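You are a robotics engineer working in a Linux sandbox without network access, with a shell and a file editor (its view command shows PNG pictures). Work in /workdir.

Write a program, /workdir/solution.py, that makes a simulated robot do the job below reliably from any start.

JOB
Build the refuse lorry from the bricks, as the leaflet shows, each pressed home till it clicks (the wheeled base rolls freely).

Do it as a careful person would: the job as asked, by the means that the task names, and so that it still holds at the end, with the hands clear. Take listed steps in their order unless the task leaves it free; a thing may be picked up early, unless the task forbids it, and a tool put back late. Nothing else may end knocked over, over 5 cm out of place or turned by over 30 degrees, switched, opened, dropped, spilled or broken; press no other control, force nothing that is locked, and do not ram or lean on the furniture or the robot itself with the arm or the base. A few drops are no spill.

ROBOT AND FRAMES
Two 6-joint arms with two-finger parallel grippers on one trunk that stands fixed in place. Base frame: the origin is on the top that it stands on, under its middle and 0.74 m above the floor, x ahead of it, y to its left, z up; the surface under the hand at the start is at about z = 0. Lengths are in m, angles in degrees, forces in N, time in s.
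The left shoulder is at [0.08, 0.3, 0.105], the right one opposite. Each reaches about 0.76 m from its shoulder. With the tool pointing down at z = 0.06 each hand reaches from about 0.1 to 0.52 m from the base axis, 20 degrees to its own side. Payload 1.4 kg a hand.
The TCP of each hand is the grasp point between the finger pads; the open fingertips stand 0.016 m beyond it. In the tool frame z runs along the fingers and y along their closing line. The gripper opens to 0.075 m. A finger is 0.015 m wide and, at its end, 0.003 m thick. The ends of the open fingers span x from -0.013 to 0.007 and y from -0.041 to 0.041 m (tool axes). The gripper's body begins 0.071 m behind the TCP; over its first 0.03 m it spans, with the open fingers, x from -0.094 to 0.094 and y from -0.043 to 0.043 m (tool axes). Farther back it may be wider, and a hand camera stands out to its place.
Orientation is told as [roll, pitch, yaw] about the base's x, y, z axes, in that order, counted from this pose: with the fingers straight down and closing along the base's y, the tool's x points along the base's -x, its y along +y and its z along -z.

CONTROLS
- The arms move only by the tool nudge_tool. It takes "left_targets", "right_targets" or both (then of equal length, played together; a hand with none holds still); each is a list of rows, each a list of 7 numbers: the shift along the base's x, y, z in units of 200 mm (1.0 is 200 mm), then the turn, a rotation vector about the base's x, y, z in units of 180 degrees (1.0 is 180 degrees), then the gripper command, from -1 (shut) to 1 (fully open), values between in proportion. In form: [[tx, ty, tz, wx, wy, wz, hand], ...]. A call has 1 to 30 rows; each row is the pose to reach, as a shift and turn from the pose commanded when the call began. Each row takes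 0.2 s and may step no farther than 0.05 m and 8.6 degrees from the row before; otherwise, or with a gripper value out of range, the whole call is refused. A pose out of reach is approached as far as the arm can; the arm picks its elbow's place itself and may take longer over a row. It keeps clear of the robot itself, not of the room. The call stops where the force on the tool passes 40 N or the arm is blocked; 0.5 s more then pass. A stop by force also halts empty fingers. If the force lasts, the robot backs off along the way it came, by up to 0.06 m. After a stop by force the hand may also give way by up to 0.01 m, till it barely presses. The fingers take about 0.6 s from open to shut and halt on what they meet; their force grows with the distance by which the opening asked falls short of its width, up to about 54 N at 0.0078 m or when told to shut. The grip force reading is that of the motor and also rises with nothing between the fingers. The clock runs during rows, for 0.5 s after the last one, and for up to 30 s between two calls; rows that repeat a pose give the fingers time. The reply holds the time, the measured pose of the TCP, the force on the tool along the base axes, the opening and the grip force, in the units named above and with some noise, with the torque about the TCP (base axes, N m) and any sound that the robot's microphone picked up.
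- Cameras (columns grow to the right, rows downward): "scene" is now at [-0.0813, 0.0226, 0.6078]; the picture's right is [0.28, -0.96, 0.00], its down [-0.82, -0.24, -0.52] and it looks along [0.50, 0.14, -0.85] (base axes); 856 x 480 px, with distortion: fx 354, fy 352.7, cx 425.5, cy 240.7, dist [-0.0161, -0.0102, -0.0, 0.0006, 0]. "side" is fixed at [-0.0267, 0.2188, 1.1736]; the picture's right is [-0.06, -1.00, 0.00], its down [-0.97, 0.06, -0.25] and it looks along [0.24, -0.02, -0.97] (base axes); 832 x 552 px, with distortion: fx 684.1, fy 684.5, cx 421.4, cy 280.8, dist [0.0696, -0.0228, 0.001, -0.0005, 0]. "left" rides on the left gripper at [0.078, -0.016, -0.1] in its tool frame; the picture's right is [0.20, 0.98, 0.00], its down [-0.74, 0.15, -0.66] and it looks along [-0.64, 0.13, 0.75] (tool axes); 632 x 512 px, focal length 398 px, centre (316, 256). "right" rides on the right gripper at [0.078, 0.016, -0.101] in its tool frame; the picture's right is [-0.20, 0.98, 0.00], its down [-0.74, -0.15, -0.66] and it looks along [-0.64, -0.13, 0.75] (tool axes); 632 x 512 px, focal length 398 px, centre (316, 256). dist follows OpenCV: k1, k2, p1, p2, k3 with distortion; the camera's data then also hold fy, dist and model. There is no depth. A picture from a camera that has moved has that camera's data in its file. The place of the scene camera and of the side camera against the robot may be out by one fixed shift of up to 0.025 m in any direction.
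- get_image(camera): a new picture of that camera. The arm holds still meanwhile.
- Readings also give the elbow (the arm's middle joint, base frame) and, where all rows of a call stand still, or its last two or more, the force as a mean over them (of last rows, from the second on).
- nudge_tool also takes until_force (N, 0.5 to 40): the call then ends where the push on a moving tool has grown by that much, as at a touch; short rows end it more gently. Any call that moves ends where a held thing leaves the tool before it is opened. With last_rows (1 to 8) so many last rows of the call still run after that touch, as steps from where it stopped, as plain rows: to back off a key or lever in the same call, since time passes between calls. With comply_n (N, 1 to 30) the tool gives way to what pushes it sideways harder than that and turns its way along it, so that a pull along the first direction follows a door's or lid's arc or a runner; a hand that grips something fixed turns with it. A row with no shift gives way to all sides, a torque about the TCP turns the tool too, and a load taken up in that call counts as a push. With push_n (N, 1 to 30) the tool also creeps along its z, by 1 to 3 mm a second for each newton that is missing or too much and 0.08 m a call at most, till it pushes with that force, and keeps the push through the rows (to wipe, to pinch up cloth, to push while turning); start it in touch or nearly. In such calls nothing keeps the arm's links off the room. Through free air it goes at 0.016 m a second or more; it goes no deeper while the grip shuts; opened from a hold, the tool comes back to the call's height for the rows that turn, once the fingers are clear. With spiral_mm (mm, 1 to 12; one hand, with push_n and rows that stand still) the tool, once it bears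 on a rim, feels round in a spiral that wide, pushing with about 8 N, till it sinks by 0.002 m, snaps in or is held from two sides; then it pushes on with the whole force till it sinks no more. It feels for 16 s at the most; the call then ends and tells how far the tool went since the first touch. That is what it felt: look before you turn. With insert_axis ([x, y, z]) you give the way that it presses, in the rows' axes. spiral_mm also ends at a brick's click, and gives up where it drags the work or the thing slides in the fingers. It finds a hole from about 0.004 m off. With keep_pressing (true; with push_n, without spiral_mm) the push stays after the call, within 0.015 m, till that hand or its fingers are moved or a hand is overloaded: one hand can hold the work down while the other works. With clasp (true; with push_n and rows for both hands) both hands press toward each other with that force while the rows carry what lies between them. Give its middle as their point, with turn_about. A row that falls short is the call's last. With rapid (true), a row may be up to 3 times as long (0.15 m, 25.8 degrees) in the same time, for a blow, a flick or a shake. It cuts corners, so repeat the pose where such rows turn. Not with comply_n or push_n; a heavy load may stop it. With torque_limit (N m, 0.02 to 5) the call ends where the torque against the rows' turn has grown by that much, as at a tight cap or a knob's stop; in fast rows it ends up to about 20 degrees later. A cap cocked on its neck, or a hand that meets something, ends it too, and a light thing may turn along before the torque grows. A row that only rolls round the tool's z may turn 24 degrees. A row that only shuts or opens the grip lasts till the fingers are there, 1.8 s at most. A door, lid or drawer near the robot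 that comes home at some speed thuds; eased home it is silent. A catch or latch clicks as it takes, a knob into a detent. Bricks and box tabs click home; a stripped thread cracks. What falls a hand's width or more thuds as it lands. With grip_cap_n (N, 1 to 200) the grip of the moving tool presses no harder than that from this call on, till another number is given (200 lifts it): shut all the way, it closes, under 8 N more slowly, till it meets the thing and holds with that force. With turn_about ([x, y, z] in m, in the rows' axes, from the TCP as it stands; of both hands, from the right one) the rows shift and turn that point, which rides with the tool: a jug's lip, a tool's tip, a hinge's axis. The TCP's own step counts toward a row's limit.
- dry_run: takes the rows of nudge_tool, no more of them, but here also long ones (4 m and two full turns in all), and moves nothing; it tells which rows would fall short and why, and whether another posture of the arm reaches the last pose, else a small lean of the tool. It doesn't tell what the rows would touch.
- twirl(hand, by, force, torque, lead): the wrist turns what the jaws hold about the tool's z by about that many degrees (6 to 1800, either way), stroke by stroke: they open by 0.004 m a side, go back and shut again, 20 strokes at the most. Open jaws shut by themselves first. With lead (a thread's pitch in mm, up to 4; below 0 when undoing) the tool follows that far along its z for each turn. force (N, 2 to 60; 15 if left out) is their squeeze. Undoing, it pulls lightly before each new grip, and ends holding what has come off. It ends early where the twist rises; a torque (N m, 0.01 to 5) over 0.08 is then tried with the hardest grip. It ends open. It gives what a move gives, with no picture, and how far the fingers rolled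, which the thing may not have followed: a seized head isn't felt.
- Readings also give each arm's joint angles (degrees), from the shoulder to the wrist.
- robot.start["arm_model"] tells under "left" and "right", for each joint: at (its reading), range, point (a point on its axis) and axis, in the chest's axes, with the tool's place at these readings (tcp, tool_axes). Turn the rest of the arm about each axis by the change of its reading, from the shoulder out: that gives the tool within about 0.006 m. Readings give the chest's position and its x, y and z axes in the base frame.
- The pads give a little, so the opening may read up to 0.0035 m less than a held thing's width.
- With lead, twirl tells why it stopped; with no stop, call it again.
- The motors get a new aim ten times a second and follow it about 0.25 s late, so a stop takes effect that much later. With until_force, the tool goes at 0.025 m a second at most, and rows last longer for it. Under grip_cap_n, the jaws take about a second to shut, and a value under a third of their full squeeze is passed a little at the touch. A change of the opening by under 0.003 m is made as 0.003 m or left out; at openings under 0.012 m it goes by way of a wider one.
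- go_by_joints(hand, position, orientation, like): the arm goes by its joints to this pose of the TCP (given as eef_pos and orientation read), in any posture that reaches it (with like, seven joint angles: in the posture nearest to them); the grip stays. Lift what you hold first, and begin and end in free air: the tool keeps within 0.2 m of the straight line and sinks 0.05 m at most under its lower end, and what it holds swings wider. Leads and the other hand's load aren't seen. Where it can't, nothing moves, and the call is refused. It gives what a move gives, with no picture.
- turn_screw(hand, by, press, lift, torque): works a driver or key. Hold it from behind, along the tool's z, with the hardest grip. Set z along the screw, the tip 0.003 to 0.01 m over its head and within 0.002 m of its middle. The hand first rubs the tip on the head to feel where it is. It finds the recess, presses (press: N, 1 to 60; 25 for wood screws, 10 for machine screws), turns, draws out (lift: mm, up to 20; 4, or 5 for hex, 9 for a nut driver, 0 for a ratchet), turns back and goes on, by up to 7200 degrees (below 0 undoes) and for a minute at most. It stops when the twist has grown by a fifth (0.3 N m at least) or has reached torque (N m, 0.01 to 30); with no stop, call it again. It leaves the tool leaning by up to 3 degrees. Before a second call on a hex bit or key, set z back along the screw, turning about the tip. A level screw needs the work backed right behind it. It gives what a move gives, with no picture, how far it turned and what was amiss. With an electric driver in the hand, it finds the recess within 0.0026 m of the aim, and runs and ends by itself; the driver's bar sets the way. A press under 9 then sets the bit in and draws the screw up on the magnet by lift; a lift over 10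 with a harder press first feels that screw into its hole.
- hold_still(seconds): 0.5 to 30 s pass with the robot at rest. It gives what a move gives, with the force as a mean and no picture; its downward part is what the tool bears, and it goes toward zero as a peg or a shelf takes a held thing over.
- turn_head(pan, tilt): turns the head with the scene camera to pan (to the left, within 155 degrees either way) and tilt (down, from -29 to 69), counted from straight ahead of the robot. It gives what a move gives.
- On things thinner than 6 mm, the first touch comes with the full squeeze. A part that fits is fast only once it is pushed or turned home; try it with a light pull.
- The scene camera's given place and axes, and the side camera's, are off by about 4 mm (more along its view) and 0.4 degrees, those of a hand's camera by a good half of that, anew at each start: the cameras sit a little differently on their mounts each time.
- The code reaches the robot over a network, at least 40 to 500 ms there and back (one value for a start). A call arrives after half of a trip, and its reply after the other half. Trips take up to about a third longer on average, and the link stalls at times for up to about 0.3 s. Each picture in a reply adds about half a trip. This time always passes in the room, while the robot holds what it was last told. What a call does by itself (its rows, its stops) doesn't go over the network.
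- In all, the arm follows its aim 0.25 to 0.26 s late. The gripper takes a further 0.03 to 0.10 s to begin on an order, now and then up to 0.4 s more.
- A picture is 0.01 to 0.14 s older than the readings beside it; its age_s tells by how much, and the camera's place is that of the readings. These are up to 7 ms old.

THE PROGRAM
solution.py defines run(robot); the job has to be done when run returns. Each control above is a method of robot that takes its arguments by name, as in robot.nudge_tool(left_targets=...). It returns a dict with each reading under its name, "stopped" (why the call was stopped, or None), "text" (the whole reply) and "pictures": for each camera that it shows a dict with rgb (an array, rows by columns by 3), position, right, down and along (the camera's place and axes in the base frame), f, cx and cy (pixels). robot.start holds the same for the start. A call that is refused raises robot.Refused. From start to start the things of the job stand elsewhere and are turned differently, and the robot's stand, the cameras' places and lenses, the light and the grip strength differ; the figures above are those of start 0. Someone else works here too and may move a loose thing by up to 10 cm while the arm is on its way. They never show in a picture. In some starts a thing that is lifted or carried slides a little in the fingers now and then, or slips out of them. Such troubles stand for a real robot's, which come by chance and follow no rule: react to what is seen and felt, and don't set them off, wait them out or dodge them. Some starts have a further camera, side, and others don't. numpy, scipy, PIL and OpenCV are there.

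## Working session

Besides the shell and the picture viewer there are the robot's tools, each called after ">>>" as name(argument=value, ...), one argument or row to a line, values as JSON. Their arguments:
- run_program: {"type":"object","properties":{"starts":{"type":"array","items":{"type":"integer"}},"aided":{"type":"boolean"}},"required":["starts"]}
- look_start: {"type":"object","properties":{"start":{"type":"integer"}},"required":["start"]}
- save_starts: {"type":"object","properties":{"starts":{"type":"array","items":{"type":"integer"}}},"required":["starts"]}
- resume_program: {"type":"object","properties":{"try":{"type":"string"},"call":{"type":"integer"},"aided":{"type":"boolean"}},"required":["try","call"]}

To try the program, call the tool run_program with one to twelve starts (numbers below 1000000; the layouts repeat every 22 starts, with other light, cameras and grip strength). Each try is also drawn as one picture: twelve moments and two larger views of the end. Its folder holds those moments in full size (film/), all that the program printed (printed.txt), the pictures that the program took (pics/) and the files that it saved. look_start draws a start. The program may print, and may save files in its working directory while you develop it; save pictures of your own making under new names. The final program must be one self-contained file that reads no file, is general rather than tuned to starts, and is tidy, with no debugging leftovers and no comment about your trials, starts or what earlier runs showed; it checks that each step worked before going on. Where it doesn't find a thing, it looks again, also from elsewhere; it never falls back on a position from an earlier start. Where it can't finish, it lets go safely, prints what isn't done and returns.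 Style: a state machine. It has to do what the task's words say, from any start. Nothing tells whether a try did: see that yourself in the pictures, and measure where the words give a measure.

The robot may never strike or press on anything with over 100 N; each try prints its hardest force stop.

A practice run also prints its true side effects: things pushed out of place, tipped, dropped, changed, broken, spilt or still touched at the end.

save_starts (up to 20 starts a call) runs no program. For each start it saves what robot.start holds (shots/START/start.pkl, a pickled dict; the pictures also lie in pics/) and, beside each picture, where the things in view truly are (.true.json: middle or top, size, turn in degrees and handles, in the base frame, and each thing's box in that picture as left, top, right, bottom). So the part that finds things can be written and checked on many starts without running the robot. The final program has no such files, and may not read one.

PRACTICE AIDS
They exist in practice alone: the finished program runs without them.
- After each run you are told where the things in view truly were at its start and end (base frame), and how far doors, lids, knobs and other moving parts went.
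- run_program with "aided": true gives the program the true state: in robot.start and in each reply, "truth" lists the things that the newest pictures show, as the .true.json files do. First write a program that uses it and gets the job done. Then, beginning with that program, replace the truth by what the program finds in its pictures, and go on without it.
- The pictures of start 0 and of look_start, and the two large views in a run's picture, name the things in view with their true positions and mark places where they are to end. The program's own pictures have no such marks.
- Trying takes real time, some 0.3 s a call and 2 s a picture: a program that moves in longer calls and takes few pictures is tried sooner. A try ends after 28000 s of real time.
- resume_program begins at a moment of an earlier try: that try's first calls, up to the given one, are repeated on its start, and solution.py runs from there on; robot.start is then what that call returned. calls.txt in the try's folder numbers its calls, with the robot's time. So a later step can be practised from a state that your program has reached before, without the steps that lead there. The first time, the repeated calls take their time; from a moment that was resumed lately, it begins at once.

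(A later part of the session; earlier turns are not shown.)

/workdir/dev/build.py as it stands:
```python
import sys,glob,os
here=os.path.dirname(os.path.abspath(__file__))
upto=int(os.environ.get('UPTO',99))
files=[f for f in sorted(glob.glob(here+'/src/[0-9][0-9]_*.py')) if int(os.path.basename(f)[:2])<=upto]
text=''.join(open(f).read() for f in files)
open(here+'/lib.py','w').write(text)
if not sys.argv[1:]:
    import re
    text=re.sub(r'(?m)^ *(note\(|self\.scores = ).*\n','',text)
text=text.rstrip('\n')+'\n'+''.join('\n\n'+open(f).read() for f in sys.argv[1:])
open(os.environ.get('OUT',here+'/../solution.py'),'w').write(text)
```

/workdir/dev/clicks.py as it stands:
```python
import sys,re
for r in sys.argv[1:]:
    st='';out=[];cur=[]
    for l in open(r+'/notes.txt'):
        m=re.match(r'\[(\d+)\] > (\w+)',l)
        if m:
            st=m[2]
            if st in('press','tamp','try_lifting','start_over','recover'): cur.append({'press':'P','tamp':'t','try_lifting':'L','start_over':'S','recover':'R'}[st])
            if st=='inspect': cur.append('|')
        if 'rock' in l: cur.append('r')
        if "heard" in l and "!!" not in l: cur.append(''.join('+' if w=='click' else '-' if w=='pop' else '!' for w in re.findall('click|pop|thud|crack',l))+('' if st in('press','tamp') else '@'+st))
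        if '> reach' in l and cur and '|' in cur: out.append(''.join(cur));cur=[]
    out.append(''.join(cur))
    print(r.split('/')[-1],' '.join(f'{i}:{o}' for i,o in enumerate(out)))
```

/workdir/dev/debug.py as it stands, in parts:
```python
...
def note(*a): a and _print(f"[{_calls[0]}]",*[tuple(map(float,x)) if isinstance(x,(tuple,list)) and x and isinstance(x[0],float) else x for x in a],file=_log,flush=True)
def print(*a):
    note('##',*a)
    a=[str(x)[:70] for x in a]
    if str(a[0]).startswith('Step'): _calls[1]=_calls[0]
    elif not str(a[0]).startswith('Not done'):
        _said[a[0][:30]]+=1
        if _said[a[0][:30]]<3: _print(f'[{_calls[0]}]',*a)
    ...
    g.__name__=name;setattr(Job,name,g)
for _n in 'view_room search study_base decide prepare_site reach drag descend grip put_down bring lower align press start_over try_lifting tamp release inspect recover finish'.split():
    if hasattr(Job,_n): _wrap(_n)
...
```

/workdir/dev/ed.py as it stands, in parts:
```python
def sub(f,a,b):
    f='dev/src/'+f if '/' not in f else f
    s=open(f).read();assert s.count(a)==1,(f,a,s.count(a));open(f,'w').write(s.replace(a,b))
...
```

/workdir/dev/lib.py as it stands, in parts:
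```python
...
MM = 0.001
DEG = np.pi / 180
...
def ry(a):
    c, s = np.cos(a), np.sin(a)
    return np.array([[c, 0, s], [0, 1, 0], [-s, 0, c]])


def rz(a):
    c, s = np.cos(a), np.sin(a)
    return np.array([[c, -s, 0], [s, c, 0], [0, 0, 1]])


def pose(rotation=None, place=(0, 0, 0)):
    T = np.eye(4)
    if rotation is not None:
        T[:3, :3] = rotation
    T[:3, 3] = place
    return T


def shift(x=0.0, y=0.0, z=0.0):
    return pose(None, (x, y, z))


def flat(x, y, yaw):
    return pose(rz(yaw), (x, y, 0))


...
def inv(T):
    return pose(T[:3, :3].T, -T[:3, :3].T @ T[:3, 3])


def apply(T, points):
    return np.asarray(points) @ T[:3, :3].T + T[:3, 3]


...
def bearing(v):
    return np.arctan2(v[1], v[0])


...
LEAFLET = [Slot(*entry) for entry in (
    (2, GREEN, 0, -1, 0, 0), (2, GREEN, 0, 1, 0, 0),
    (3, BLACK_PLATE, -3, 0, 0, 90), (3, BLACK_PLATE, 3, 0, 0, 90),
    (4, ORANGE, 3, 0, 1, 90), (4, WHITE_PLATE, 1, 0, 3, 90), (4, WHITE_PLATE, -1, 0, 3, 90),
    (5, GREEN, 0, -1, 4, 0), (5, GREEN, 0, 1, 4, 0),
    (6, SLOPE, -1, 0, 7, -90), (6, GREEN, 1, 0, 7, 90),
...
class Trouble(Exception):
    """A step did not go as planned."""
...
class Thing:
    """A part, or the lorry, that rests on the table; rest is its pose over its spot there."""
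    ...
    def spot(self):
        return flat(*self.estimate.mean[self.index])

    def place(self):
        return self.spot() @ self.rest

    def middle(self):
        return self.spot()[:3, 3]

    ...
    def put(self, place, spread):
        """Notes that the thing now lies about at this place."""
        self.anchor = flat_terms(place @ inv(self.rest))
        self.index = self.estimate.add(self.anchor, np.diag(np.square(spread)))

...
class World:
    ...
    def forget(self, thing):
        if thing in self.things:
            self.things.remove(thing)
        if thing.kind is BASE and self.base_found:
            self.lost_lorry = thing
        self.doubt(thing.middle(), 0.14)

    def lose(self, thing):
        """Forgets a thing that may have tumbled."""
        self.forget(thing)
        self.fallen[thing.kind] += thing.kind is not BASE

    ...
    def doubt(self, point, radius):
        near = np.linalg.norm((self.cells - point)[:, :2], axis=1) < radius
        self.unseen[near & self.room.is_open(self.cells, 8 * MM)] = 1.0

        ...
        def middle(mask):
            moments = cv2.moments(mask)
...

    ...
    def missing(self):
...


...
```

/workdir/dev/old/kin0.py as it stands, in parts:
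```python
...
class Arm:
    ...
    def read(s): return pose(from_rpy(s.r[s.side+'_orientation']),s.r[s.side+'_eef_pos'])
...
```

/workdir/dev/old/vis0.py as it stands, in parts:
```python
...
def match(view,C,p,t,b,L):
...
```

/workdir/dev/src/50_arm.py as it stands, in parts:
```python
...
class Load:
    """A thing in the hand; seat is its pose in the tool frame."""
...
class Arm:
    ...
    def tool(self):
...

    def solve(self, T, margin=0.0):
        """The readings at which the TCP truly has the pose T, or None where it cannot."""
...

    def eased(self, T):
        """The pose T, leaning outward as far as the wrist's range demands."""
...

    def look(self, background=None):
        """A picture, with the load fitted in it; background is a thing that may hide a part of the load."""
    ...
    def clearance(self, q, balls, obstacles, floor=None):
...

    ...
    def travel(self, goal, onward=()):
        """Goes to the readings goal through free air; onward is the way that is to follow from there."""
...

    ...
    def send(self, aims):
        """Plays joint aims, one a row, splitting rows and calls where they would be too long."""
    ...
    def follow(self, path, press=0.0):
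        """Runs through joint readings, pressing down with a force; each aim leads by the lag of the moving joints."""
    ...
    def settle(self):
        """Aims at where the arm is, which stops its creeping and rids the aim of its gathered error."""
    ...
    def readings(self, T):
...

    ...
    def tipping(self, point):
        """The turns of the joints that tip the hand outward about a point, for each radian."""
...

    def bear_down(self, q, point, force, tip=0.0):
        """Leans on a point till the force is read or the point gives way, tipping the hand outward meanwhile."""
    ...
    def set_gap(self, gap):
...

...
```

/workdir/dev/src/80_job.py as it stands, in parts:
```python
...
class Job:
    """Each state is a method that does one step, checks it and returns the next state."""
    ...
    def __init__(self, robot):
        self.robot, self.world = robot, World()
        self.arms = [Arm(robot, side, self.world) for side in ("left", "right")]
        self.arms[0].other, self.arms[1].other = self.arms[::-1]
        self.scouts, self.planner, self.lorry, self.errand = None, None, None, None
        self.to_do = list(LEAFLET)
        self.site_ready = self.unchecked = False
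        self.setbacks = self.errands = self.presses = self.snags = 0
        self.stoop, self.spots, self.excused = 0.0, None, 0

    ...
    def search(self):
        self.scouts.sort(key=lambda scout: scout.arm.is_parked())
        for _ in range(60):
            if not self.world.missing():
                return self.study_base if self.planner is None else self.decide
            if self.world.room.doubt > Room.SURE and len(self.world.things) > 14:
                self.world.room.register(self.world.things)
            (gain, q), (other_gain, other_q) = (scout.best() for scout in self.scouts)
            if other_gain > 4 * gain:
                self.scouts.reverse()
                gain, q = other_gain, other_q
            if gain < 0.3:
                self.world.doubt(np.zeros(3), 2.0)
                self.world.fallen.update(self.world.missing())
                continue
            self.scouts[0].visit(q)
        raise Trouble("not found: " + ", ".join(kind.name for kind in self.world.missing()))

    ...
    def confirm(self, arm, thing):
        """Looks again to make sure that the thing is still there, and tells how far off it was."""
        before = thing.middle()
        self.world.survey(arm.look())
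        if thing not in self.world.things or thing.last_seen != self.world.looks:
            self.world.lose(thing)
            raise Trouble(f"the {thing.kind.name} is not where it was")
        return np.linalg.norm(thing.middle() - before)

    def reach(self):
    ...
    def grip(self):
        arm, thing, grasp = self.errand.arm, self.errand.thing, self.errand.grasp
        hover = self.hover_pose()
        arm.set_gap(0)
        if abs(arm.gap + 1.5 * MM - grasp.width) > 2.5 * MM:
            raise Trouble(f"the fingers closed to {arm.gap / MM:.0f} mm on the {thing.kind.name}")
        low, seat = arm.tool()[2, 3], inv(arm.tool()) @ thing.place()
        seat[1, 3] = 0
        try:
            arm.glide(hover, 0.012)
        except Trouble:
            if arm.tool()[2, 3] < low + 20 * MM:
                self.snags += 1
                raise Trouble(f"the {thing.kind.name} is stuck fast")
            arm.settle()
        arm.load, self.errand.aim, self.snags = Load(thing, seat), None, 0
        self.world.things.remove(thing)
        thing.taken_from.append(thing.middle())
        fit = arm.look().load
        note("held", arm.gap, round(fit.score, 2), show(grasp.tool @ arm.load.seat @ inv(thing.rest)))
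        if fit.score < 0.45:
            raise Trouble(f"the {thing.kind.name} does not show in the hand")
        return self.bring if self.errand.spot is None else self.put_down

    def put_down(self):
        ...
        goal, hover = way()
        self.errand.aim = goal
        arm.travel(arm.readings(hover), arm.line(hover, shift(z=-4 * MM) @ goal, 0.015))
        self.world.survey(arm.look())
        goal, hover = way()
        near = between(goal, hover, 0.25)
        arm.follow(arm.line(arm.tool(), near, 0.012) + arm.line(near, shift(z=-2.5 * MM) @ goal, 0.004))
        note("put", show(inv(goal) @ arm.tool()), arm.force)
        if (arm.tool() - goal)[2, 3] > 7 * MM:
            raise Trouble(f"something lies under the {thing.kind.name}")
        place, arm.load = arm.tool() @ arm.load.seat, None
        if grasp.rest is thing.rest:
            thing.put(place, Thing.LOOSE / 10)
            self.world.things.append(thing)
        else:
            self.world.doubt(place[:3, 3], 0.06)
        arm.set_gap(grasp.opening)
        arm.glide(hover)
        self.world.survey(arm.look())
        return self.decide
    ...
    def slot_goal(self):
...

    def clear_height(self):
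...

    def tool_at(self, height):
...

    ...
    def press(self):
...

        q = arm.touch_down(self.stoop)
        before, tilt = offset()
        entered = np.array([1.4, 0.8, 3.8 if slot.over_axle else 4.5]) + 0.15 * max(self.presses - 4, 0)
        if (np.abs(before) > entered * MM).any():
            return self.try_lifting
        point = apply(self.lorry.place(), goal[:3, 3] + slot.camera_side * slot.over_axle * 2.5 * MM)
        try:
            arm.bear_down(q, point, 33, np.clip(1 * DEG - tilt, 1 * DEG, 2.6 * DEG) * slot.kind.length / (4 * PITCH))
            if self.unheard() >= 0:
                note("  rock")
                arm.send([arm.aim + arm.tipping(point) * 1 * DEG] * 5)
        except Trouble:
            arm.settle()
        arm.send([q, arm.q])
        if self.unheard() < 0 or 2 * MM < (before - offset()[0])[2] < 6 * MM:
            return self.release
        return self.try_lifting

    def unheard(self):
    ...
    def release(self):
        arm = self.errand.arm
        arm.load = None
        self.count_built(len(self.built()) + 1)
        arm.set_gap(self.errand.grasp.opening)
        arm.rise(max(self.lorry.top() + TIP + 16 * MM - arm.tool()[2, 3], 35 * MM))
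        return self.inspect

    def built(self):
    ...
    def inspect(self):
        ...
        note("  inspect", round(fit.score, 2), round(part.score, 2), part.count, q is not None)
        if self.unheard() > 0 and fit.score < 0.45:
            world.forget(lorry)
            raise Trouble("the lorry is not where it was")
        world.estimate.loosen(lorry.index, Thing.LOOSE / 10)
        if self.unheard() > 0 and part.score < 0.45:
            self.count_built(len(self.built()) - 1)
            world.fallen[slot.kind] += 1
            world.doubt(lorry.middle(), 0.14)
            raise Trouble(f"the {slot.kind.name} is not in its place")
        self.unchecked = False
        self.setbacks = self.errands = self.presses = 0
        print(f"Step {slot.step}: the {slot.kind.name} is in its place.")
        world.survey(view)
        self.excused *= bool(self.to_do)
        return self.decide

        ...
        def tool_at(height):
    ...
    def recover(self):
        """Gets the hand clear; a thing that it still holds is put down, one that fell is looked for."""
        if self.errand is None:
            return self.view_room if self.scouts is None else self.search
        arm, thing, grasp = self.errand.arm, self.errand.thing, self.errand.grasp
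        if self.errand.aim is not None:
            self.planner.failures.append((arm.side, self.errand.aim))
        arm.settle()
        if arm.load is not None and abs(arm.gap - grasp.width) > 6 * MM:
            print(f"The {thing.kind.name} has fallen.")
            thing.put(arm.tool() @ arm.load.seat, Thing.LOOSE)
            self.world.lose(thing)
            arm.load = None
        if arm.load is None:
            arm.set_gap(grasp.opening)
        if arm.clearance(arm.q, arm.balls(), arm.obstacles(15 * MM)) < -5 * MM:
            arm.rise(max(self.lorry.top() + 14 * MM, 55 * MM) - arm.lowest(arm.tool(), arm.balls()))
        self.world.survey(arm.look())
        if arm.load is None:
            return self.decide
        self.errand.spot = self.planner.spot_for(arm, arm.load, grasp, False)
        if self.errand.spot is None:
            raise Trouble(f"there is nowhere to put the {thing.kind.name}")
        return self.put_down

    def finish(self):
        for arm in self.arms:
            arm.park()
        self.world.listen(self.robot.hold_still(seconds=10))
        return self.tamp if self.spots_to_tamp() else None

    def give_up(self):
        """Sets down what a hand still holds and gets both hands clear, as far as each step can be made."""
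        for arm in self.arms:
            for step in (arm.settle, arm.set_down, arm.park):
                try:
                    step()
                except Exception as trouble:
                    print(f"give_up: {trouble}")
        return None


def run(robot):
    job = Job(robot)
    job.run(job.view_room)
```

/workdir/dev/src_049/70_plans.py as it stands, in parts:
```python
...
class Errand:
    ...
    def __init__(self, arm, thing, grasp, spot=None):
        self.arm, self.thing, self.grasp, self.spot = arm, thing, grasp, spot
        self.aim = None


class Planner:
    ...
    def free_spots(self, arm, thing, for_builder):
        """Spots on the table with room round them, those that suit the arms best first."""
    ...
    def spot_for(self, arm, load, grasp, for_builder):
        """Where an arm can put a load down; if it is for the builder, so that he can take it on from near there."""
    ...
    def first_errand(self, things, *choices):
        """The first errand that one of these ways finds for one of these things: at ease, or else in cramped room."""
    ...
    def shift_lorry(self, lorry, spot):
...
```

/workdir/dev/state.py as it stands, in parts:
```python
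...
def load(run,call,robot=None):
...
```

```bash
cd /workdir; sed -n 1098,1103p runs/049_start125/calls.txt; python3 dev/clicks.py runs/049_*; awk -F'[][]' '$2>=690 && $2<=945' runs/049_start125/notes.txt | grep "heard\|##\| at \|lean\|rock\|tamp \|tamped\|held\|lifted" | cut -c1-150 | head -90
```

```text
1098 1771.7 s nudge_tool
1099 1773.4 s nudge_tool
1100 1775.1 s nudge_tool
1101 1776.5 s nudge_tool
1102 1777.5 s go_by_joints
1103 1780.0 s nudge_tool
049_start124 0:P+| 1:P+| 2:RP+| 3:P+| 4:P+| 5:P+| 6:P+| 7:P+| 8:P+| 9:P+| 10:RP+| 11:P+| 12:RRP+| 13:P+| 14:P+| 15:P+| 16:P+| 17:P+| 18:RP+| 19:P+-|t+
049_start125 0:P+| 1:P+| 2:Pr|t+ 3:P+| 4:PLPLP+| 5:P+| 6:P+| 7:P+| 8:P+| 9:RPr+| 10:RPr-|t+ttttttttttttttt 11:P+r| 12:P+r| 13:P+r| 14:Pr|t+ 15:RPLPLPLPLSRP+r| 16:Pr+R-@put_downRRR+@put_downR-@put_downR+@put_downRRR-@recover+@put_downR-@recover+-@put_downR+@put_downR-@put_down+@put_downR-@recover+@put_downRRR-@recover+@put_downR-@put_downR+-@put_downR+@put_downR-@recover+@put_downRR-@recover+-@put_downR+@put_downR-@put_down
049_start127 0:P+| 1:P+| 2:P+| 3:P+| 4:P+| 5:P+| 6:P+| 7:P+| 8:P+| 9:RRPr+| 10:P+| 11:RP+| 12:P+| 13:P+| 14:P+| 15:P+| 16:P+| 17:P+| 18:P+| 19:P+|
049_start128 0:P+| 1:RP+| 2:P+| 3:RP+| 4:P+| 5:Pr+| 6:P+| 7:P+| 8:P+| 9:P+| 10:P+| 11:P+| 12:P+| 13:P+| 14:P+| 15:P+| 16:P+| 17:P+| 18:P+| 19:Pr+|
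049_start129 0:P+| 1:P+| 2:P+| 3:P+| 4:P+| 5:P+| 6:P+| 7:P+| 8:P+| 9:RRPr+| 10:P+| 11:P+| 12:P+| 13:P+| 14:RPr+| 15:RRRP+| 16:P+| 17:Pr+| 18:P+| 19:P+|
049_start130 0:P+| 1:P+| 2:P|t+ 3:P+| 4:P+| 5:P+| 6:Pr+| 7:RP+| 8:P+| 9:Pr+| 10:P+| 11:P+| 12:P+| 13:P+| 14:RRPr|t+ 15:P+| 16:P+-|t+ 17:RRPr+| 18:PLP+| 19:P+|
049_start131 0:P+| 1:P+| 2:P+| 3:Pr+| 4:P+| 5:P+| 6:RP+| 7:P+| 8:P+| 9:P+| 10:P+| 11:P+| 12:P+| 13:RP+| 14:P+| 15:P+| 16:P+| 17:P+| 18:P+| 19:P+|
049_start132 0:P+| 1:P+| 2:P+| 3:P+| 4:RP+| 5:P+| 6:P+| 7:P+| 8:RRRRRP+| 9:P+| 10:P+| 11:P+| 12:P+| 13:P+| 14:P+| 15:P+| 16:P+| 17:Pr+| 18:PLP+| 19:P+|
049_start137 0:P+| 1:P+| 2:Pr+| 3:P+| 4:P+| 5:P+| 6:P+| 7:P+| 8:P+| 9:P+| 10:P+| 11:P+| 12:P+| 13:P+| 14:P+| 15:P+| 16:P+| 17:P+| 18:P+| 19:P+|
049_start141 0:RP+| 1:P+| 2:RRP+| 3:P+| 4:P+| 5:P+| 6:P+| 7:P+| 8:P+| 9:P+| 10:P+| 11:P+| 12:P+| 13:P+| 14:P+| 15:P+| 16:RP+| 17:P+| 18:P+| 19:P+|
049_start142 0:P+| 1:P+| 2:RP+| 3:P+| 4:RP+| 5:Pr|t+ 6:P+| 7:P+| 8:P+| 9:P+| 10:Pr+| 11:P+| 12:P+| 13:P+| 14:Pr|t+ 15:P+| 16:Pr+| 17:P+| 18:P+| 19:P+|
049_start144 0:P+| 1:P+| 2:P+| 3:P+| 4:P+| 5:P+| 6:P+| 7:P+| 8:P+| 9:P+| 10:P+| 11:P+| 12:P+| 13:P+| 14:P+| 15:P+| 16:Pr+-|t+ 17:Pr+| 18:Pr+| 19:-@gript+P+|
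[692]   tamp [47. 24. 78.] [ 0.1  0.7 -6.2 -0.1  0.6 -0. ] (0.69, 0.61) 1
[694]   lean 24 10 [ 0.  -1.  24.9] [ 0.07 -0.29  0.04  0.34 -0.42 -0.04]
[695]   lean 31 10 [-0.1 -0.3 29.8] [ 0.11  0.01  0.14  0.25 -0.52 -0.09]
[696]   lean 33 10 [ 0.9  0.3 32.9] [ 0.05  0.11  0.05  0.33 -0.53 -0.03]
[696]   tamped [-1.1 -2.1  7.3  2.5  0.1 -0. ] 1
[698] > tamp 38
[704]   tamp [-47.  -8.  58.] [-1.1 -0.8 -7.   0.1 -0.7  0.1] (0.73, 0.47) 1
[706]   lean 24 10 [-1.4 -0.7 25. ] [ 0.21 -0.42 -0.41  0.48  0.27 -0.06]
[707]   lean 31 10 [-0.4 -0.2 30.2] [ 0.23  0.02  0.02  0.41  0.28 -0.  ]
[707]   tamped [-1.1  3.4  6.3 -2.5  0.5 -0.1] 1
[709] > tamp 38
[714]   tamp [-47. -24.  58.] [-1.4 -0.9 -6.7  0.2 -0.7  0.2] (0.68, 0.55) 1
[716]   lean 24 10 [-0.9 -0.7 26.4] [ 0.12 -0.71  0.09  0.12  0.13 -0.07]
[717]   lean 30 10 [-0.6 -1.2 29.1] [ 0.01 -0.06  0.15  0.22  0.16  0.02]
[718]   lean 32 10 [-0.5 -1.1 32.5] [ 0.09 -0.07  0.2   0.17  0.16  0.04]
[718]   tamped [-0.2  2.7  6.3 -2.2  0.6  0.2] 1
[720] > tamp 38
[725]   tamp [-47.   8.  58.] [-0.5 -0.2 -7.3  0.5 -0.5  0.1] (0.72, 0.51) 1
[727]   lean 24 10 [-1.1 -1.  25.1] [ 0.14 -0.58 -0.24  0.25  0.22 -0.09]
[728]   lean 31 10 [-0.4 -0.1 30.9] [ 0.15 -0.09  0.2   0.17  0.34 -0.03]
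[728]   tamped [-0.5  3.7  6.7 -2.   0.5 -0. ] 1
[730] > tamp 39
[736]   tamp [-47.  24.  58.] [-1.3 -1.  -7.5  0.5 -0.7  0.1] (0.7, 0.51) 1
[738]   lean 24 10 [-0.6 -0.1 25.6] [ 0.15 -0.66 -0.06  0.26  0.22  0.  ]
[739]   lean 30 10 [ 0.4  0.3 29.4] [ 0.13  0.07 -0.02  0.48  0.28  0.1 ]
[740]   lean 33 10 [-0.9  1.3 33. ] [0.2  0.09 0.01 0.43 0.29 0.02]
[740]   tamped [-1.3  3.2  7.3 -2.2  0.4 -0. ] 1
[752] held 0.0625 0.8 [ 1.1  0.9  0.2  0.7 -0.3  0.1]
[770] held 0.0625 0.79 [ 0.9  1.3 -0.7  1.7  0.6 -0.1]
[785]   at [ 0.5 -0.1  2.4 -1.3 -0.   0.1] (0.76, 0.43, 0.0, 0.0)
[786]    nudge_tool ['heard: click']
[786]   lean 25 11 [ 0.1  0.6 24.7] [-0.01 -1.63  2.53 -2.45 -0.29 -0.07]
[787]   lean 33 11 [ 0.8  0.8 30.3] [ 0.12 -1.24  2.87 -2.77 -0.38 -0.12]
[788]   lean 36 11 [ 0.5  1.  32.7] [ 0.04 -1.24  2.91 -2.82 -0.38 -0.04]
[788]   rock
[791]   at [ 0.6  0.1 -1.2  0.7  0.1  0.1] (0.76, 0.43, 0.0, 0.0)
[796] ## Step 7: the orange 1x4 brick is in its place.
[805] held 0.0625 0.84 [ 0.4  1.9 -1.6 -0.4 -0.  -0.2]
[822] held 0.0625 0.74 [ 1.1 -1.6  0.4 -0.3 -0.1 -0.2]
[835]   at [ 0.3 -0.1  2.7 -0.7  0.3  0. ] (0.76, 0.35, 0.76, 0.68)
[836]    nudge_tool ['heard: click']
[836]   lean 25 12 [ 1.6  1.  24.6] [ 0.04 -1.06  1.75 -1.46 -0.39  0.03]
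[837]   lean 33 12 [ 1.9  1.3 30.6] [ 0.17 -0.7   2.14 -1.82 -0.49 -0.02]
[838]   lean 36 12 [ 0.4  0.3 33. ] [ 0.11 -0.7   2.2  -1.87 -0.59 -0.06]
[838]   rock
[841]   at [ 0.5  0.2 -1.   0.5  0.5  0.1] (0.72, 0.38, 0.66, 0.49)
[846] ## Step 7: the orange 1x4 brick is in its place.
[856] held 0.0626 0.71 [-0.2  2.1  1.9  0.1 -0.8  0.4]
[873] held 0.0626 0.57 [-0.9  1.9  1.3  0.5 -0.1  0.1]
[888]   at [-0.2  0.1  3.6 -0.9  0.4  0.1] (0.7, 0.55, 0.69, 0.65)
[889]    nudge_tool ['heard: click']
[889]   lean 25 13 [-1.1 -0.9 24.5] [ 0.04 -1.45  2.04 -1.9  -0.53 -0.04]
[890]   lean 34 13 [ 0.5  0.2 32.3] [ 0.04 -1.1   2.34 -2.15 -0.65 -0.06]
[890]   rock
[893]   at [-0.3  0.1 -0.3  0.1  0.   0.1] (0.69, 0.56, 0.66, 0.49)
[898] ## Step 7: the window frame is in its place.
[907] held 0.0309 0.84 [-1.4  0.1  1.2 -0.1  0.6 -1.2]
[924] held 0.0628 0.74 [-1.   2.3  1.2  0.2  0.2 -0.3]
[933]   at [ 0.1  0.1  3.3 -1.4  0.7 -0.2] (0.72, 0.56, 0.85, 0.83)
[934]   lean 25 13 [ 1.1 -0.2 24.4] [ 0.11 -1.69  2.42 -2.18 -0.35  0.01]
[935]   lean 34 13 [ 0.1  0.  31. ] [ 0.11 -1.33  2.77 -2.48 -0.51 -0.01]
[936]   lean 36 13 [ 1.5  0.9 34. ] [ 0.11 -1.45  2.97 -2.66 -0.52 -0.  ]
[936]   rock
[939]   at [ 0.6  0.2 -0.2  0.5  1.  -0.1] (0.74, 0.57, 0.76, 0.58)
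[943] ## Step 8: the grey tile is in its place.
[943] > tamp 47
```

```bash
cd /workdir; awk -F'[][]' '$2>=470 && $2<=690' runs/049_start125/notes.txt | grep "heard\|##\| at \|lean\|rock\|tamp \|held\|lifted\|inspect\|reach\| put \|align" | grep -v "> inspect" | cut -c1-150 | head -90; python3 - <<'EOF'
import sys;sys.path.insert(0,'/workdir/dev')
from lib import *
for i,s in enumerate(LEAFLET): print(i,s.kind.name,(s.pose[:3,3]/MM).round(1),s.over_axle,end=' | ')
EOF
```

```text
[475] held 0.0625 0.73 [ 1.   0.2  1.3 -1.4  0.1  0.2]
[476] !! nudge_tool ['t: 800.6', "right joints allow a turn about the tool's z of: [90.0, -150.0]", 'stopped in row 5 (right hand): the held thing lef
[476] ## bring: the right arm fell short: stopped in row 5 (right hand): the held thing left the tool; the commanded pose is now the measured one
[477] ## The green sloped brick has fallen.
[479] > reach 31 right green sloped brick [   0.23   -0.44 -142.26] tilt 0 w 0.064 to None
[487] held 0.0625 0.73 [ 1.  -0.2  2.5 -1.6  0.2  0. ]
[491] > align 32
[492]   align [-1.27  0.26 -0.09] h 2.4 [-0.5 -0.3] (0.69, 0.6, 0.69, 0.88)
[494]   align [ 0.44 -0.41 -0.1 ] h 2.5 [-0.  0.] (0.7, 0.62, 0.7, 0.88)
[496]   align [-0.57 -0.33 -0.09] h 2.5 [-0.3  0. ] (0.7, 0.61, 0.69, 0.88)
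[498]   align [-0.58  0.14 -0.09] h 2.4 [-0.3 -0.1] (0.69, 0.61, 0.68, 0.88)
[500]   align [ 0.87  0.2  -0.06] h 2.3 [-0.1 -0.1] (0.69, 0.61, 0.68, 0.88)
[502]   align [-0.42 -0.03 -0.09] h 2.4 [-0.2 -0.1] (0.69, 0.61, 0.7, 0.88)
[504]   align [ 0.05  0.   -0.05] h 2.3 [-0.2 -0.1] (0.7, 0.61, 0.69, 0.88)
[506]   at [ 0.1  0.   2.7 -1.   0.   0.1] (0.7, 0.64, 0.69, 0.88)
[507]   lean 25 9 [-1.4 -1.3 22.3] [ 0.14 -1.1   2.06 -1.94  0.11 -0.05]
[508]   lean 36 9 [-0.1 -0.5 33.1] [ 0.09 -0.86  2.54 -2.35  0.06 -0.02]
[508]   rock
[509]    nudge_tool ['heard: click']
[514]   inspect 0.78 0.69 291 True
[514] ## Step 6: the green sloped brick is in its place.
[514] > reach 33 left green 2x4 brick [ 0.42  0.35 67.05] tilt 0 w 0.064 to [  0.19   0.06 -61.56]
[522] !! nudge_tool ['t: 867.2', "left joints allow a turn about the tool's z of: [90.0, -150.0]", 'stopped in row 5 (left hand): the held thing left 
[524] held 0.0 0.16 [ 5.5 18.9 -5.1 15.3 -0.5  0.2]
[524] ## grip: the green 2x4 brick does not show in the hand
[525] ## The green 2x4 brick has fallen.
[527] > reach 34 left green 2x4 brick [ 0.42  0.35 73.33] tilt 0 w 0.064 to [ 0.16  0.07 53.96]
[536] held 0.0626 0.81 [-0.7  1.4 -1.8 -0.1  0.9  0.6]
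[540] put [ 0.9 -0.1  0.7 -0.2  0.1 -0.4] [-0.3 -0.9  5.3]
[543] > reach 34 right green 2x4 brick [ 0.16  0.08 54.14] tilt 0 w 0.064 to None
[553] held 0.0626 0.75 [-1.   4.2 -2.4  1.1 -0.5  0.8]
[557] > align 35
[558]   align [-0.74  5.13  0.4 ] h 7.3 [-0.8 -1.1] (0.73, 0.28, 0.71, 0.81)
[560]   align [-0.45  1.1   0.1 ] h 8.4 [-0.7  0.1] (0.76, 0.34, 0.69, 0.78)
[562]   align [-0.06  0.24  0.1 ] h 8.6 [-0.7  0.3] (0.77, 0.35, 0.69, 0.78)
[564]   at [ 0.1  0.   3.9 -2.4  0.4 -0.1] (0.72, 0.36, 0.74, 0.75)
[565]   lean 25 10 [-1.3 -1.  24.2] [-0.1  -1.84  2.52 -2.41 -0.35  0.13]
[566]   lean 34 10 [-1.8 -0.8 30.7] [ 0.12 -2.02  3.5  -3.29 -0.45  0.01]
[567]   lean 36 10 [-2.2 -2.  31.8] [ 0.19 -2.01  3.53 -3.33 -0.45  0.04]
[567]   rock
[568]    nudge_tool ['heard: pop']
[570]   at [ 0.2  0.1  0.1 -0.1  0.4  0.1] (0.74, 0.38, 0.75, 0.74)
[574]   inspect 0.76 0.81 278 True
[574] ## Step 6: the green 2x4 brick is in its place.
[574] > tamp 36
[580]   tamp [ 16.  -8. 116.] [-0.5 -0.1 -5.9 -0.1 -0.   0. ] (0.75, 0.62) 2
[581]    nudge_tool ['heard: click']
[582]   lean 24 10 [-0.4 -0.8 24.5] [ 0.17 -0.01  0.1   0.2   0.37 -0.02]
[583]   lean 32 10 [ 0.6 -0.3 31. ] [ 0.16  0.09  0.11  0.29  0.28 -0.02]
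[585] > tamp 36
[590]   tamp [ 16. -24. 116.] [ 0.3  0.5 -4.5 -0.1 -0.6 -0.1] (0.8, 0.54) 1
[592]   lean 24 10 [ 0.2  0.3 24.9] [-0.01 -0.25  0.17  0.12  0.36  0.04]
[593]   lean 31 10 [-0.8  0.  29.5] [ 0.04  0.02  0.17  0.16  0.19 -0.04]
[594]   lean 34 10 [ 0.5  0.1 32.8] [ 0.07  0.01  0.2   0.14  0.19 -0.06]
[596] > tamp 36
[601]   tamp [ 16.   8. 116.] [ 0.5 -0.2 -5.8 -0.1 -0.3 -0.4] (0.78, 0.61) 1
[603]   lean 24 10 [-1.3 -0.4 23.2] [-0.01  0.16 -0.58  0.67 -0.22 -0.1 ]
[604]   lean 33 10 [ 0.9  0.5 33.5] [ 0.02  0.3  -0.12  0.47 -0.29 -0.05]
[606] > tamp 36
[611]   tamp [ 16.  24. 116.] [-0.2 -0.2 -5.9 -0.1  0.1 -0.3] (0.68, 0.74) 1
[613]   lean 24 10 [-1.3 -0.3 23.9] [-0.14 -0.3   0.08  0.28 -0.03 -0.03]
[614]   lean 32 10 [-0.3 -0.4 31.4] [ 0.07  0.07  0.09  0.31 -0.1  -0.05]
[616] > tamp 37
[622]   tamp [-11.  -8. 116.] [-0.3 -0.1 -5.1  0.  -0.3 -0.1] (0.74, 0.71) 1
[624]   lean 24 10 [-1.1 -0.7 24.4] [ 0.24 -0.51 -0.1   0.18 -0.   -0.09]
[625]   lean 32 10 [-1.  -1.1 31.1] [ 0.24 -0.12  0.23  0.19  0.11 -0.01]
[627] > tamp 37
[631]   tamp [-11. -24. 116.] [-0.9  0.8 -4.9 -0.3  0.4 -0. ] (0.69, 0.75) 1
[633]   lean 24 10 [ 0.3 -0.4 25.4] [ 0.21 -0.53  0.03  0.38 -0.23 -0.01]
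[634]   lean 31 10 [-0.9 -0.3 29.1] [ 0.25  0.    0.11  0.4  -0.15  0.03]
[635]   lean 34 10 [-0.9 -1.7 32.6] [ 0.15  0.02  0.13  0.36 -0.14 -0.08]
[637] > tamp 37
[641]   tamp [-11.   8. 116.] [ 1.1  0.3 -5.7 -0.3  0.   0.2] (0.74, 0.68) 1
[643]   lean 24 10 [-0.4  0.7 26.1] [ 0.16 -0.09 -0.6   0.67  0.03 -0.13]
[644]   lean 30 10 [-0.8 -0.6 28.9] [ 0.08  0.37 -0.33  0.65  0.12  0.01]
[645]   lean 33 10 [-1.4  0.  32.9] [ 0.16  0.37 -0.28  0.61  0.12 -0.07]
[647] > tamp 37
[652]   tamp [-11.  24. 116.] [-0.3  0.3 -6.9  0.   0.  -0. ] (0.74, 0.65) 1
[654]   lean 24 10 [-0.8 -1.  24.6] [ 0.03 -0.82  0.18 -0.04  0.24  0.01]
[655]   lean 31 10 [ 0.9  0.4 31.9] [ 0.19 -0.23  0.43 -0.02  0.27 -0.07]
[657] > tamp 37
[662]   tamp [47. -8. 78.] [-0.9 -0.1 -5.7  0.5  0.   0.1] (0.83, 0.47) 1
[664]   lean 24 10 [-0.4  0.  24.7] [ 0.05 -0.29 -0.    0.11  0.24 -0.09]
[665]   lean 31 10 [-0.1 -0.1 30.5] [ 0.2  -0.04  0.16  0.2   0.13 -0.06]
[667] > tamp 38
[672]   tamp [ 47. -24.  78.] [-0.1  0.9 -6.4 -0.1 -0.4 -0.2] (0.86, 0.51) 1
[674]   lean 24 10 [ 0.   0.2 24.2] [-0.04 -0.27  0.12  0.19  0.04 -0.05]
[675]   lean 32 10 [-0.5 -0.2 30.5] [-0.13  0.07  0.04  0.32 -0.06 -0.08]
[677] > tamp 38
[682]   tamp [47.  8. 78.] [-0.1  0.5 -5.5 -0.1  0.5  0.1] (0.77, 0.58) 1
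0 green 2x4 brick [  0.  -16.   31.6] False | 1 green 2x4 brick [ 0.  16.  31.6] False | 2 black plate [-48.    0.   31.6] True | 3 black plate [48.   0.  31.6] True | 4 orange 2x4 brick [48.  0. 38.] True | 5 white plate [16.   0.  50.8] False | 6 white plate [-16.    0.   50.8] False | 7 green 2x4 brick [  0.  -16.   57.2] False | 8 green 2x4 brick [ 0.  16.  57.2] False | 9 green sloped brick [-16.    0.   76.4] False | 10 green 2x4 brick [16.   0.  76.4] False | 11 orange 1x4 brick [40.   0.  57.2] False | 12 orange 1x4 brick [40.   0.  76.4] False | 13 window frame [56.   0.  57.2] True | 14 grey tile [16.   0.  95.6] False | 15 orange plate [48.   0.  95.6] True | 16 blue 2x2 brick [-48.   0.  38.] True | 17 blue 2x2 brick [-48.    0.   57.2] True | 18 yellow tile [-48.    0.   76.4] True | 19 yellow round brick [ 48.   0. 102.] True | 
```

```bash
cd /workdir; grep -ho "\['heard.*" runs/04*/notes.txt | sort | uniq -c | sort -rn; awk -F'[][]' '$2>=564 && $2<=572' runs/049_start125/notes.txt | cut -c1-150; grep -h "!!" runs/049_start128/notes.txt runs/049_start130/notes.txt | cut -c1-330; for s in 128 130; do n=$(grep "passed its limit" runs/049_start$s/notes.txt | head -1 | cut -d']' -f1 | tr -d '['); awk -F'[][]' -v n=$n '$2>=n-6 && $2<=n+6' runs/049_start$s/notes.txt | grep -v "flick\|!!" | cut -c1-130; done
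```

```text
    918 ['heard: click']
     29 ['heard: pop']
      7 ['heard: click, pop']
      5 ['heard: thud']
[564]   at [ 0.1  0.   3.9 -2.4  0.4 -0.1] (0.72, 0.36, 0.74, 0.75)
[565]   lean 25 10 [-1.3 -1.  24.2] [-0.1  -1.84  2.52 -2.41 -0.35  0.13]
[565]   sank 7.0
[566]   lean 34 10 [-1.8 -0.8 30.7] [ 0.12 -2.02  3.5  -3.29 -0.45  0.01]
[566]   sank 10.4
[567]   lean 36 10 [-2.2 -2.  31.8] [ 0.19 -2.01  3.53 -3.33 -0.45  0.04]
[567]   sank 10.6
[567]   rock
[568]    nudge_tool ['heard: pop']
[570]   at [ 0.2  0.1  0.1 -0.1  0.4  0.1] (0.74, 0.38, 0.75, 0.74)
[570] > release 35
[572] > inspect 35
[282] !! nudge_tool ['t: 513.4', "left joints allow a turn about the tool's z of: [40.0, -210.0]", 'heard: click', 'stops so far: 1, the hardest at 40 N', 'stopped in row 2 (left hand): the force on the tool passed its limit at 40 N (the readings are from after the stop); the commanded pose is now the measured one']
[154] !! nudge_tool ['t: 257.4', "left joints allow a turn about the tool's z of: [210.0, -30.0]", 'stops so far: 1, the hardest at 40 N', 'stopped in row 3 (left hand): the force on the tool passed its limit at 40 N (the readings are from after the stop); the commanded pose is now the measured one']
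[276]   align [-0.93 -0.09 -0.01] h 3.4 [-0.3 -0.3] (0.84, 0.43, 0.66, 0.62)
[278]   align [-0.02 -0.1  -0.  ] h 3.3 [-0.1 -0.4] (0.84, 0.42, 0.66, 0.62)
[278] > press 23
[280]   at [ 0.3  0.   3.2 -0.9  0.   0. ] (0.82, 0.43, 0.63, 0.56)
[281]   lean 25 3 [ 0.1  0.1 24.6] [-0.05 -1.44  1.69 -1.46 -0.42 -0.07]
[281]   sank 4.3
[282]    nudge_tool ['heard: click']
[284] > release 23
[286] > inspect 23
[288]   inspect 0.83 0.83 271 True
[288] ## Step 3: the black plate is in its place.
[288] > decide 23
[288] > reach 23 right orange 2x4 brick [ 0.35 -0.03 40.58] tilt 0 w 0.064 to [  0.3   -0.06 -74.4 ]
[148]   align [-1.56 -0.9   0.  ] h 3.4 [-0.1  0. ] (0.86, 0.43, 0.63, 0.63)
[150]   align [-0.18  0.14 -0.02] h 3.6 [ 0.2 -0.3] (0.86, 0.44, 0.6, 0.62)
[150] > press 15
[152]   at [-0.5 -0.2  2.5 -0.8 -0.7  0.1] (0.86, 0.44, 0.63, 0.54)
[153]   lean 25 2 [-1.1  0.7 23.7] [-0.03 -1.44  2.01 -1.87  0.51  0.12]
[153]   sank 5.0
[157]   at [-0.5 -0.2 -0.9  0.3 -0.6  0.1] (0.86, 0.45, 0.58, 0.49)
[157] > release 16
[159] > inspect 16
```

```bash
cd /workdir; cat > /tmp/e3.py <<'EOF'
import sys;sys.path.insert(0,'dev')
from ed import *
sub('80_job.py','''                arm.send([arm.aim + arm.tipping(point) * 1 * DEG] * 5)
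        except Trouble:
            arm.settle()
        arm.send([q, arm.q])
''','''                arm.send([arm.aim + arm.tipping(point) * 1 * DEG] * 5)
            arm.send([q, arm.q])
        except Trouble:
            arm.settle()
''')
sub('80_job.py','''        try:
            arm.bear_down(q, point, 33,''','''        self.errand.may_be_fast = True
        try:
            arm.bear_down(q, point, 33,''')
sub('80_job.py','''            return self.release
        return self.align if self.presses % 4''','''            return self.release
        self.errand.may_be_fast = False
        return self.align if self.presses % 4''')
sub('70_plans.py','''        self.aim = None
''','''        self.aim, self.may_be_fast = None, False
''')
sub('80_job.py','''        if (arm.tool() - goal)[2, 3] > 7 * MM:
            raise Trouble(f"something lies under the {thing.kind.name}")
        place, arm.load = arm.tool() @ arm.load.seat, None
''','''        place = arm.tool() @ arm.load.seat
        if (arm.tool() - goal)[2, 3] > 7 * MM:
            if not self.errand.may_be_fast:
                raise Trouble(f"something lies under the {thing.kind.name}")
            # The part was fast after all, and the lorry has come along.
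            self.lorry.put(place @ inv(self.slot_goal()), Thing.LOOSE)
            self.world.forget(self.lorry)
            return self.release
        arm.load = None
''')
sub('80_job.py','''- arm.tool()[2, 3], 35 * MM))
        return self.inspect
''','''- arm.tool()[2, 3], 35 * MM))
        return self.decide
''')
EOF
python3 /tmp/e3.py; python3 dev/build.py dev/debug.py
cat > /tmp/t.py <<'EOF'
import sys,glob,re,time;sys.path.insert(0,'/workdir/dev')
from state import *
for f in sorted(glob.glob('/workdir/runs/04[0689]_*/notes.txt')):
    run=f.split('/')[-2];L=open(f).read().split('\n')
    for i,l in enumerate(L):
        m=re.match(r'\[(\d+)\] ## The (.*) has fallen',l)
        if m:
            n=int(m[1])-1
            why=[x for x in L[i-4:i] if '##' in x][-1]
            try: name,j=load(run,n)
            except Exception as e: print(run,n,m[2],why[:60],'no state');continue
            a=j.errand.arm;p=(a.tool()@a.load.seat)[:3,3]
            print(run,n,m[2],why.split('##')[1][:9],'from pick',(p-j.errand.thing.middle())/MM//1,round(np.linalg.norm(p-j.errand.thing.middle())/MM),'to lorry',(apply(inv(j.lorry.place()),p)/MM).round(),'pick-lorry',round(np.linalg.norm(j.lorry.middle()-j.errand.thing.middle())/MM))
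EOF
python3 /tmp/t.py
```

```text
040_start50 163 black plate  grip: th from pick [-2. -1. 57.] 58 to lorry [430.  97.  58.] pick-lorry 441
040_start50 654 grey tile  grip: th from pick [ 2.  0. 54.] 54 to lorry [-189.  -76.   54.] pick-lorry 204
040_start58 640 orange 1x4 brick  bring: t from pick [ 75. 102. 100.] 163 to lorry [181. -88. 101.] pick-lorry 328
040_start58 821 blue 2x2 brick  bring: t from pick [ 214. -124.  120.] 276 to lorry [-191. -108.  121.] pick-lorry 444
040_start58 879 blue 2x2 brick  bring: t from pick [143. 189. 151.] 282 to lorry [ 78.   0. 152.] pick-lorry 306
040_start63 205 black plate  grip: th from pick [ 0.  0. 57.] 58 to lorry [  85. -169.   58.] pick-lorry 190
040_start65 164 black plate  grip: th from pick [-1.  0. 55.] 55 to lorry [ 141. -167.   55.] pick-lorry 219
040_start65 470 green sloped brick  bring: t from pick [78. 47. 83.] 124 to lorry [ 202. -103.   84.] pick-lorry 316
046_start103 704 window frame  put_down from pick [  62. -225.   67.] 243 to lorry [-227.  101.   68.] pick-lorry 480
046_start108 393 green 2x4 brick  put_down from pick [  5. 140.  59.] 153 to lorry [-258.  -59.   59.] pick-lorry 154
046_start108 502 green 2x4 brick  bring: t from pick [ 54. -58. 121.] 145 to lorry [-192.  -17.  122.] pick-lorry 265
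046_start108 789 orange plate  bring: t from pick [ 79.  40. 112.] 143 to lorry [ 227. -176.  112.] pick-lorry 362
046_start111 279 orange 2x4 brick  grip: th from pick [ -5. -18.  52.] 56 to lorry [144. 149.  53.] pick-lorry 194
046_start111 455 green 2x4 brick  grip: th from pick [-5. -2. 47.] 48 to lorry [ 329. -117.   48.] pick-lorry 345
048_start112 776 blue 2x2 brick  bring: t from pick [137. 129. 108.] 218 to lorry [174. -61. 109.] pick-lorry 363
048_start116 497 orange 1x4 brick  grip: th from pick [-1.  0. 59.] 60 to lorry [-229. -221.   60.] pick-lorry 317
048_start116 849 yellow round brick  put_down from pick [-163. -119.   20.] 202 to lorry [-297. -277.   21.] pick-lorry 490
049_start124 583 orange 1x4 brick  bring: t from pick [28. 73. 95.] 124 to lorry [197. -98.  95.] pick-lorry 297
049_start125 476 green sloped brick  bring: t from pick [70. 60. 76.] 120 to lorry [ 263. -182.   76.] pick-lorry 392
049_start125 524 green 2x4 brick  grip: th from pick [-16.  10.  52.] 55 to lorry [-328.  320.   52.] pick-lorry 453
049_start129 796 orange plate  put_down from pick [ 69. -42.  62.] 102 to lorry [ 282. -187.   63.] pick-lorry 310
```

```bash
cd /workdir; grep -n "LOWEST\b.*=\|HIGHEST\b.*=\|good_score" dev/src/[124]0*.py; cat > /tmp/e4.py <<'EOF'
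import sys;sys.path.insert(0,'dev')
from ed import *
sub('70_plans.py','''        self.aim, self.may_be_fast = None, False
''','''        self.aim, self.may_be_fast, self.to_tip = None, False, False
''')
open('dev/src/70_plans.py','a').write('''
    def tilting_path(self, way):
        """Readings that tilt the lorry in the builder's hand toward one end, low over a free spot."""
        arm = self.builder
        balls, obstacles = arm.balls(), arm.obstacles(10 * MM)
        cells = self.free_spots(arm, arm.load.thing, False) + [self.site[:3, 3]]
        for cell, height in itertools.product(cells, (0.06, 0.08, 0.1)):
            level = arm.eased(flat(*cell[:2], bearing(cell - arm.foot) - np.pi / 2) @ shift(z=height) @ inv(arm.load.seat))
            path = [arm.solve(level @ pose(ry(way * tilt * DEG))) for tilt in range(0, 71, 5)]
            if all(q is not None and arm.clearance(q, balls, obstacles, 12 * MM) > 0 for q in path):
                return path
        raise Trouble("there is no room to tilt the lorry")
''')
sub('80_job.py','''        self.site_ready = self.unchecked = False
''','''        self.site_ready = self.unchecked = self.may_be_laden = False
''')
sub('80_job.py','''            if not self.world.missing():
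                return self.study_base''','''            if not self.world.missing():
                self.may_be_laden = False
                return self.study_base''')
sub('80_job.py','''            if gain < 0.3:
                self.world.doubt(np.zeros(3), 2.0)
''','''            if gain < 0.3:
                if self.may_be_laden and self.site_ready and self.lorry in self.world.things:
                    return self.plan_tipping
                self.may_be_laden = True
                self.world.doubt(np.zeros(3), 2.0)
''')
sub('80_job.py','''        return self.bring if self.errand.spot is None else self.put_down
''','''        if self.errand.spot is None:
            return self.bring
        return self.tip_out if self.errand.to_tip else self.put_down
''')
sub('80_job.py','''            self.world.lose(thing)
            arm.load = None
''','''            self.world.lose(thing)
            self.may_be_laden = np.linalg.norm(thing.middle() - self.lorry.middle()) < 0.13
            arm.load = None
''')
sub('80_job.py','''            world.doubt(lorry.middle(), 0.14)
            raise''','''            world.doubt(lorry.middle(), 0.14)
            self.may_be_laden = True
            raise''')
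sub('80_job.py','''        self.errand.spot = self.planner.spot_for(arm, arm.load, grasp, False)
        if self.errand.spot is None:
            raise Trouble(f"there is nowhere to put the {thing.kind.name}")
        return self.put_down
''','''        spot = self.planner.spot_for(arm, arm.load, grasp, False)
        self.errand.spot = self.errand.spot if spot is None else spot
        if self.errand.spot is None:
            raise Trouble(f"there is nowhere to put the {thing.kind.name}")
        return self.put_down

    def plan_tipping(self):
        """A fallen part that is not on the table may lie on the lorry, which is therefore taken up."""
        planner = self.planner
        self.errand = planner.first_errand([self.lorry], (lambda lorry: planner.shift_lorry(lorry, lorry.spot()),))
        if self.errand is None:
            self.may_be_laden = False
            raise Trouble("no hand can get at the lorry")
        self.errand.to_tip = True
        return self.reach

    def tip_out(self):
        """Tilts the lorry toward each end, so that a loose part slides off."""
        arm, self.may_be_laden = self.errand.arm, False
        for way in (-1, 1):
            path = self.planner.tilting_path(way)
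            arm.travel(path[0], path)
            self.world.doubt(arm.tool()[:3, 3], 0.16)
            arm.follow(path + path[-1:] * 5 + path[::-1])
            arm.look()
        return self.put_down
''')
sub('dev/debug.py','inspect recover finish','inspect recover plan_tipping tip_out finish')
open('dev/drop.py','w').write('''
_bring=Job.bring;_todo={};_rng=[None]
def bring(self):
    arm=self.errand.arm;n=len(self.built())
    if _rng[0] is None:
        _rng[0]=np.random.default_rng(int(abs(self.lorry.middle()[0])*1e6))
        for a,b in DROPS: _todo[int(_rng[0].integers(a,b))]=1
    if _todo.pop(n,None):
        r=_rng[0];T=self.tool_at(self.clear_height()+r.uniform(0,0.015));L=self.lorry.place()
        p=apply(L,np.array([r.uniform(-0.06,0.06),r.uniform(-0.03,0.03),0]))
        T=arm.eased(pose(rz(r.uniform(-20,20)*DEG)@T[:3,:3],[p[0],p[1],T[2,3]]))
        arm.travel(arm.readings(T));note('## DROP',n,(apply(inv(L),p)/MM).round());_calls[1]=_calls[0]+100
        arm.set_gap(arm.gap+0.02)
        raise Trouble('test drop')
    if n>=STOP and not _todo: raise _Cap
    return _bring(self)
Job.bring=bring
DROPS=((0,5),(5,11),(11,20));STOP=99
''')
EOF
python3 /tmp/e4.py; python3 dev/build.py dev/debug.py dev/drop.py
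cat > /tmp/t.py <<'EOF'
import sys,glob,re,time;sys.path.insert(0,'/workdir/dev')
from state import *
for run in ('049_start124','049_start125','049_start128','049_start144','049_start141'):
  ns=sorted(int(re.search(r'state_(\d+)',f)[1]) for f in glob.glob(f'/workdir/runs/{run}/state*'))
  ns=[n for n in ns if load(run,n)[0]=='inspect'] [::6]
  for n in ns:
    name,j=load(run,n);t0=time.time()
    try:
        j.plan_tipping();e=j.errand;a=e.arm;a.load=Load(j.lorry,inv(e.grasp.tool));a.gap=0.0625;j.world.things.remove(j.lorry)
        out=[]
        for way in(-1,1):
            p=j.planner.tilting_path(way);out.append((a.calibration.tool(p[0])[:3,3]-j.lorry.middle()).round(2))
        print(run,n,len(j.built()),j.world.wary,round(np.arccos(-e.grasp.tool[2,2])/DEG),*out,round(time.time()-t0,1))
    except Trouble as x: print(run,n,len(j.built()),x)
EOF
python3 /tmp/t.py
```

```text
dev/src/20_parts.py:93:        self.good_score = 0.6 if colour != "dark" else 0.55 if form == "base" else 0.5
dev/src/40_kinematics.py:7:LOWEST = np.array([-140, -86, -66, -176, -86, -116]) * DEG
dev/src/40_kinematics.py:8:HIGHEST = np.array([140, 116, 76, -3, 86, 116]) * DEG
049_start124 93 1 there is no room to tilt the lorry
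049_start124 336 7 there is no room to tilt the lorry
049_start124 627 13 there is no room to tilt the lorry
049_start124 861 19 there is no room to tilt the lorry
049_start125 98 1 there is no room to tilt the lorry
049_start125 370 7 there is no room to tilt the lorry
049_start125 843 13 there is no room to tilt the lorry
049_start128 119 1 there is no room to tilt the lorry
049_start128 405 7 there is no room to tilt the lorry
049_start128 659 13 there is no room to tilt the lorry
049_start128 867 19 there is no room to tilt the lorry
049_start144 107 1 there is no room to tilt the lorry
049_start144 384 7 there is no room to tilt the lorry
049_start144 651 13 there is no room to tilt the lorry
049_start144 939 19 there is no room to tilt the lorry
049_start141 114 1 there is no room to tilt the lorry
049_start141 376 7 there is no room to tilt the lorry
049_start141 607 13 there is no room to tilt the lorry
049_start141 864 19 there is no room to tilt the lorry
```

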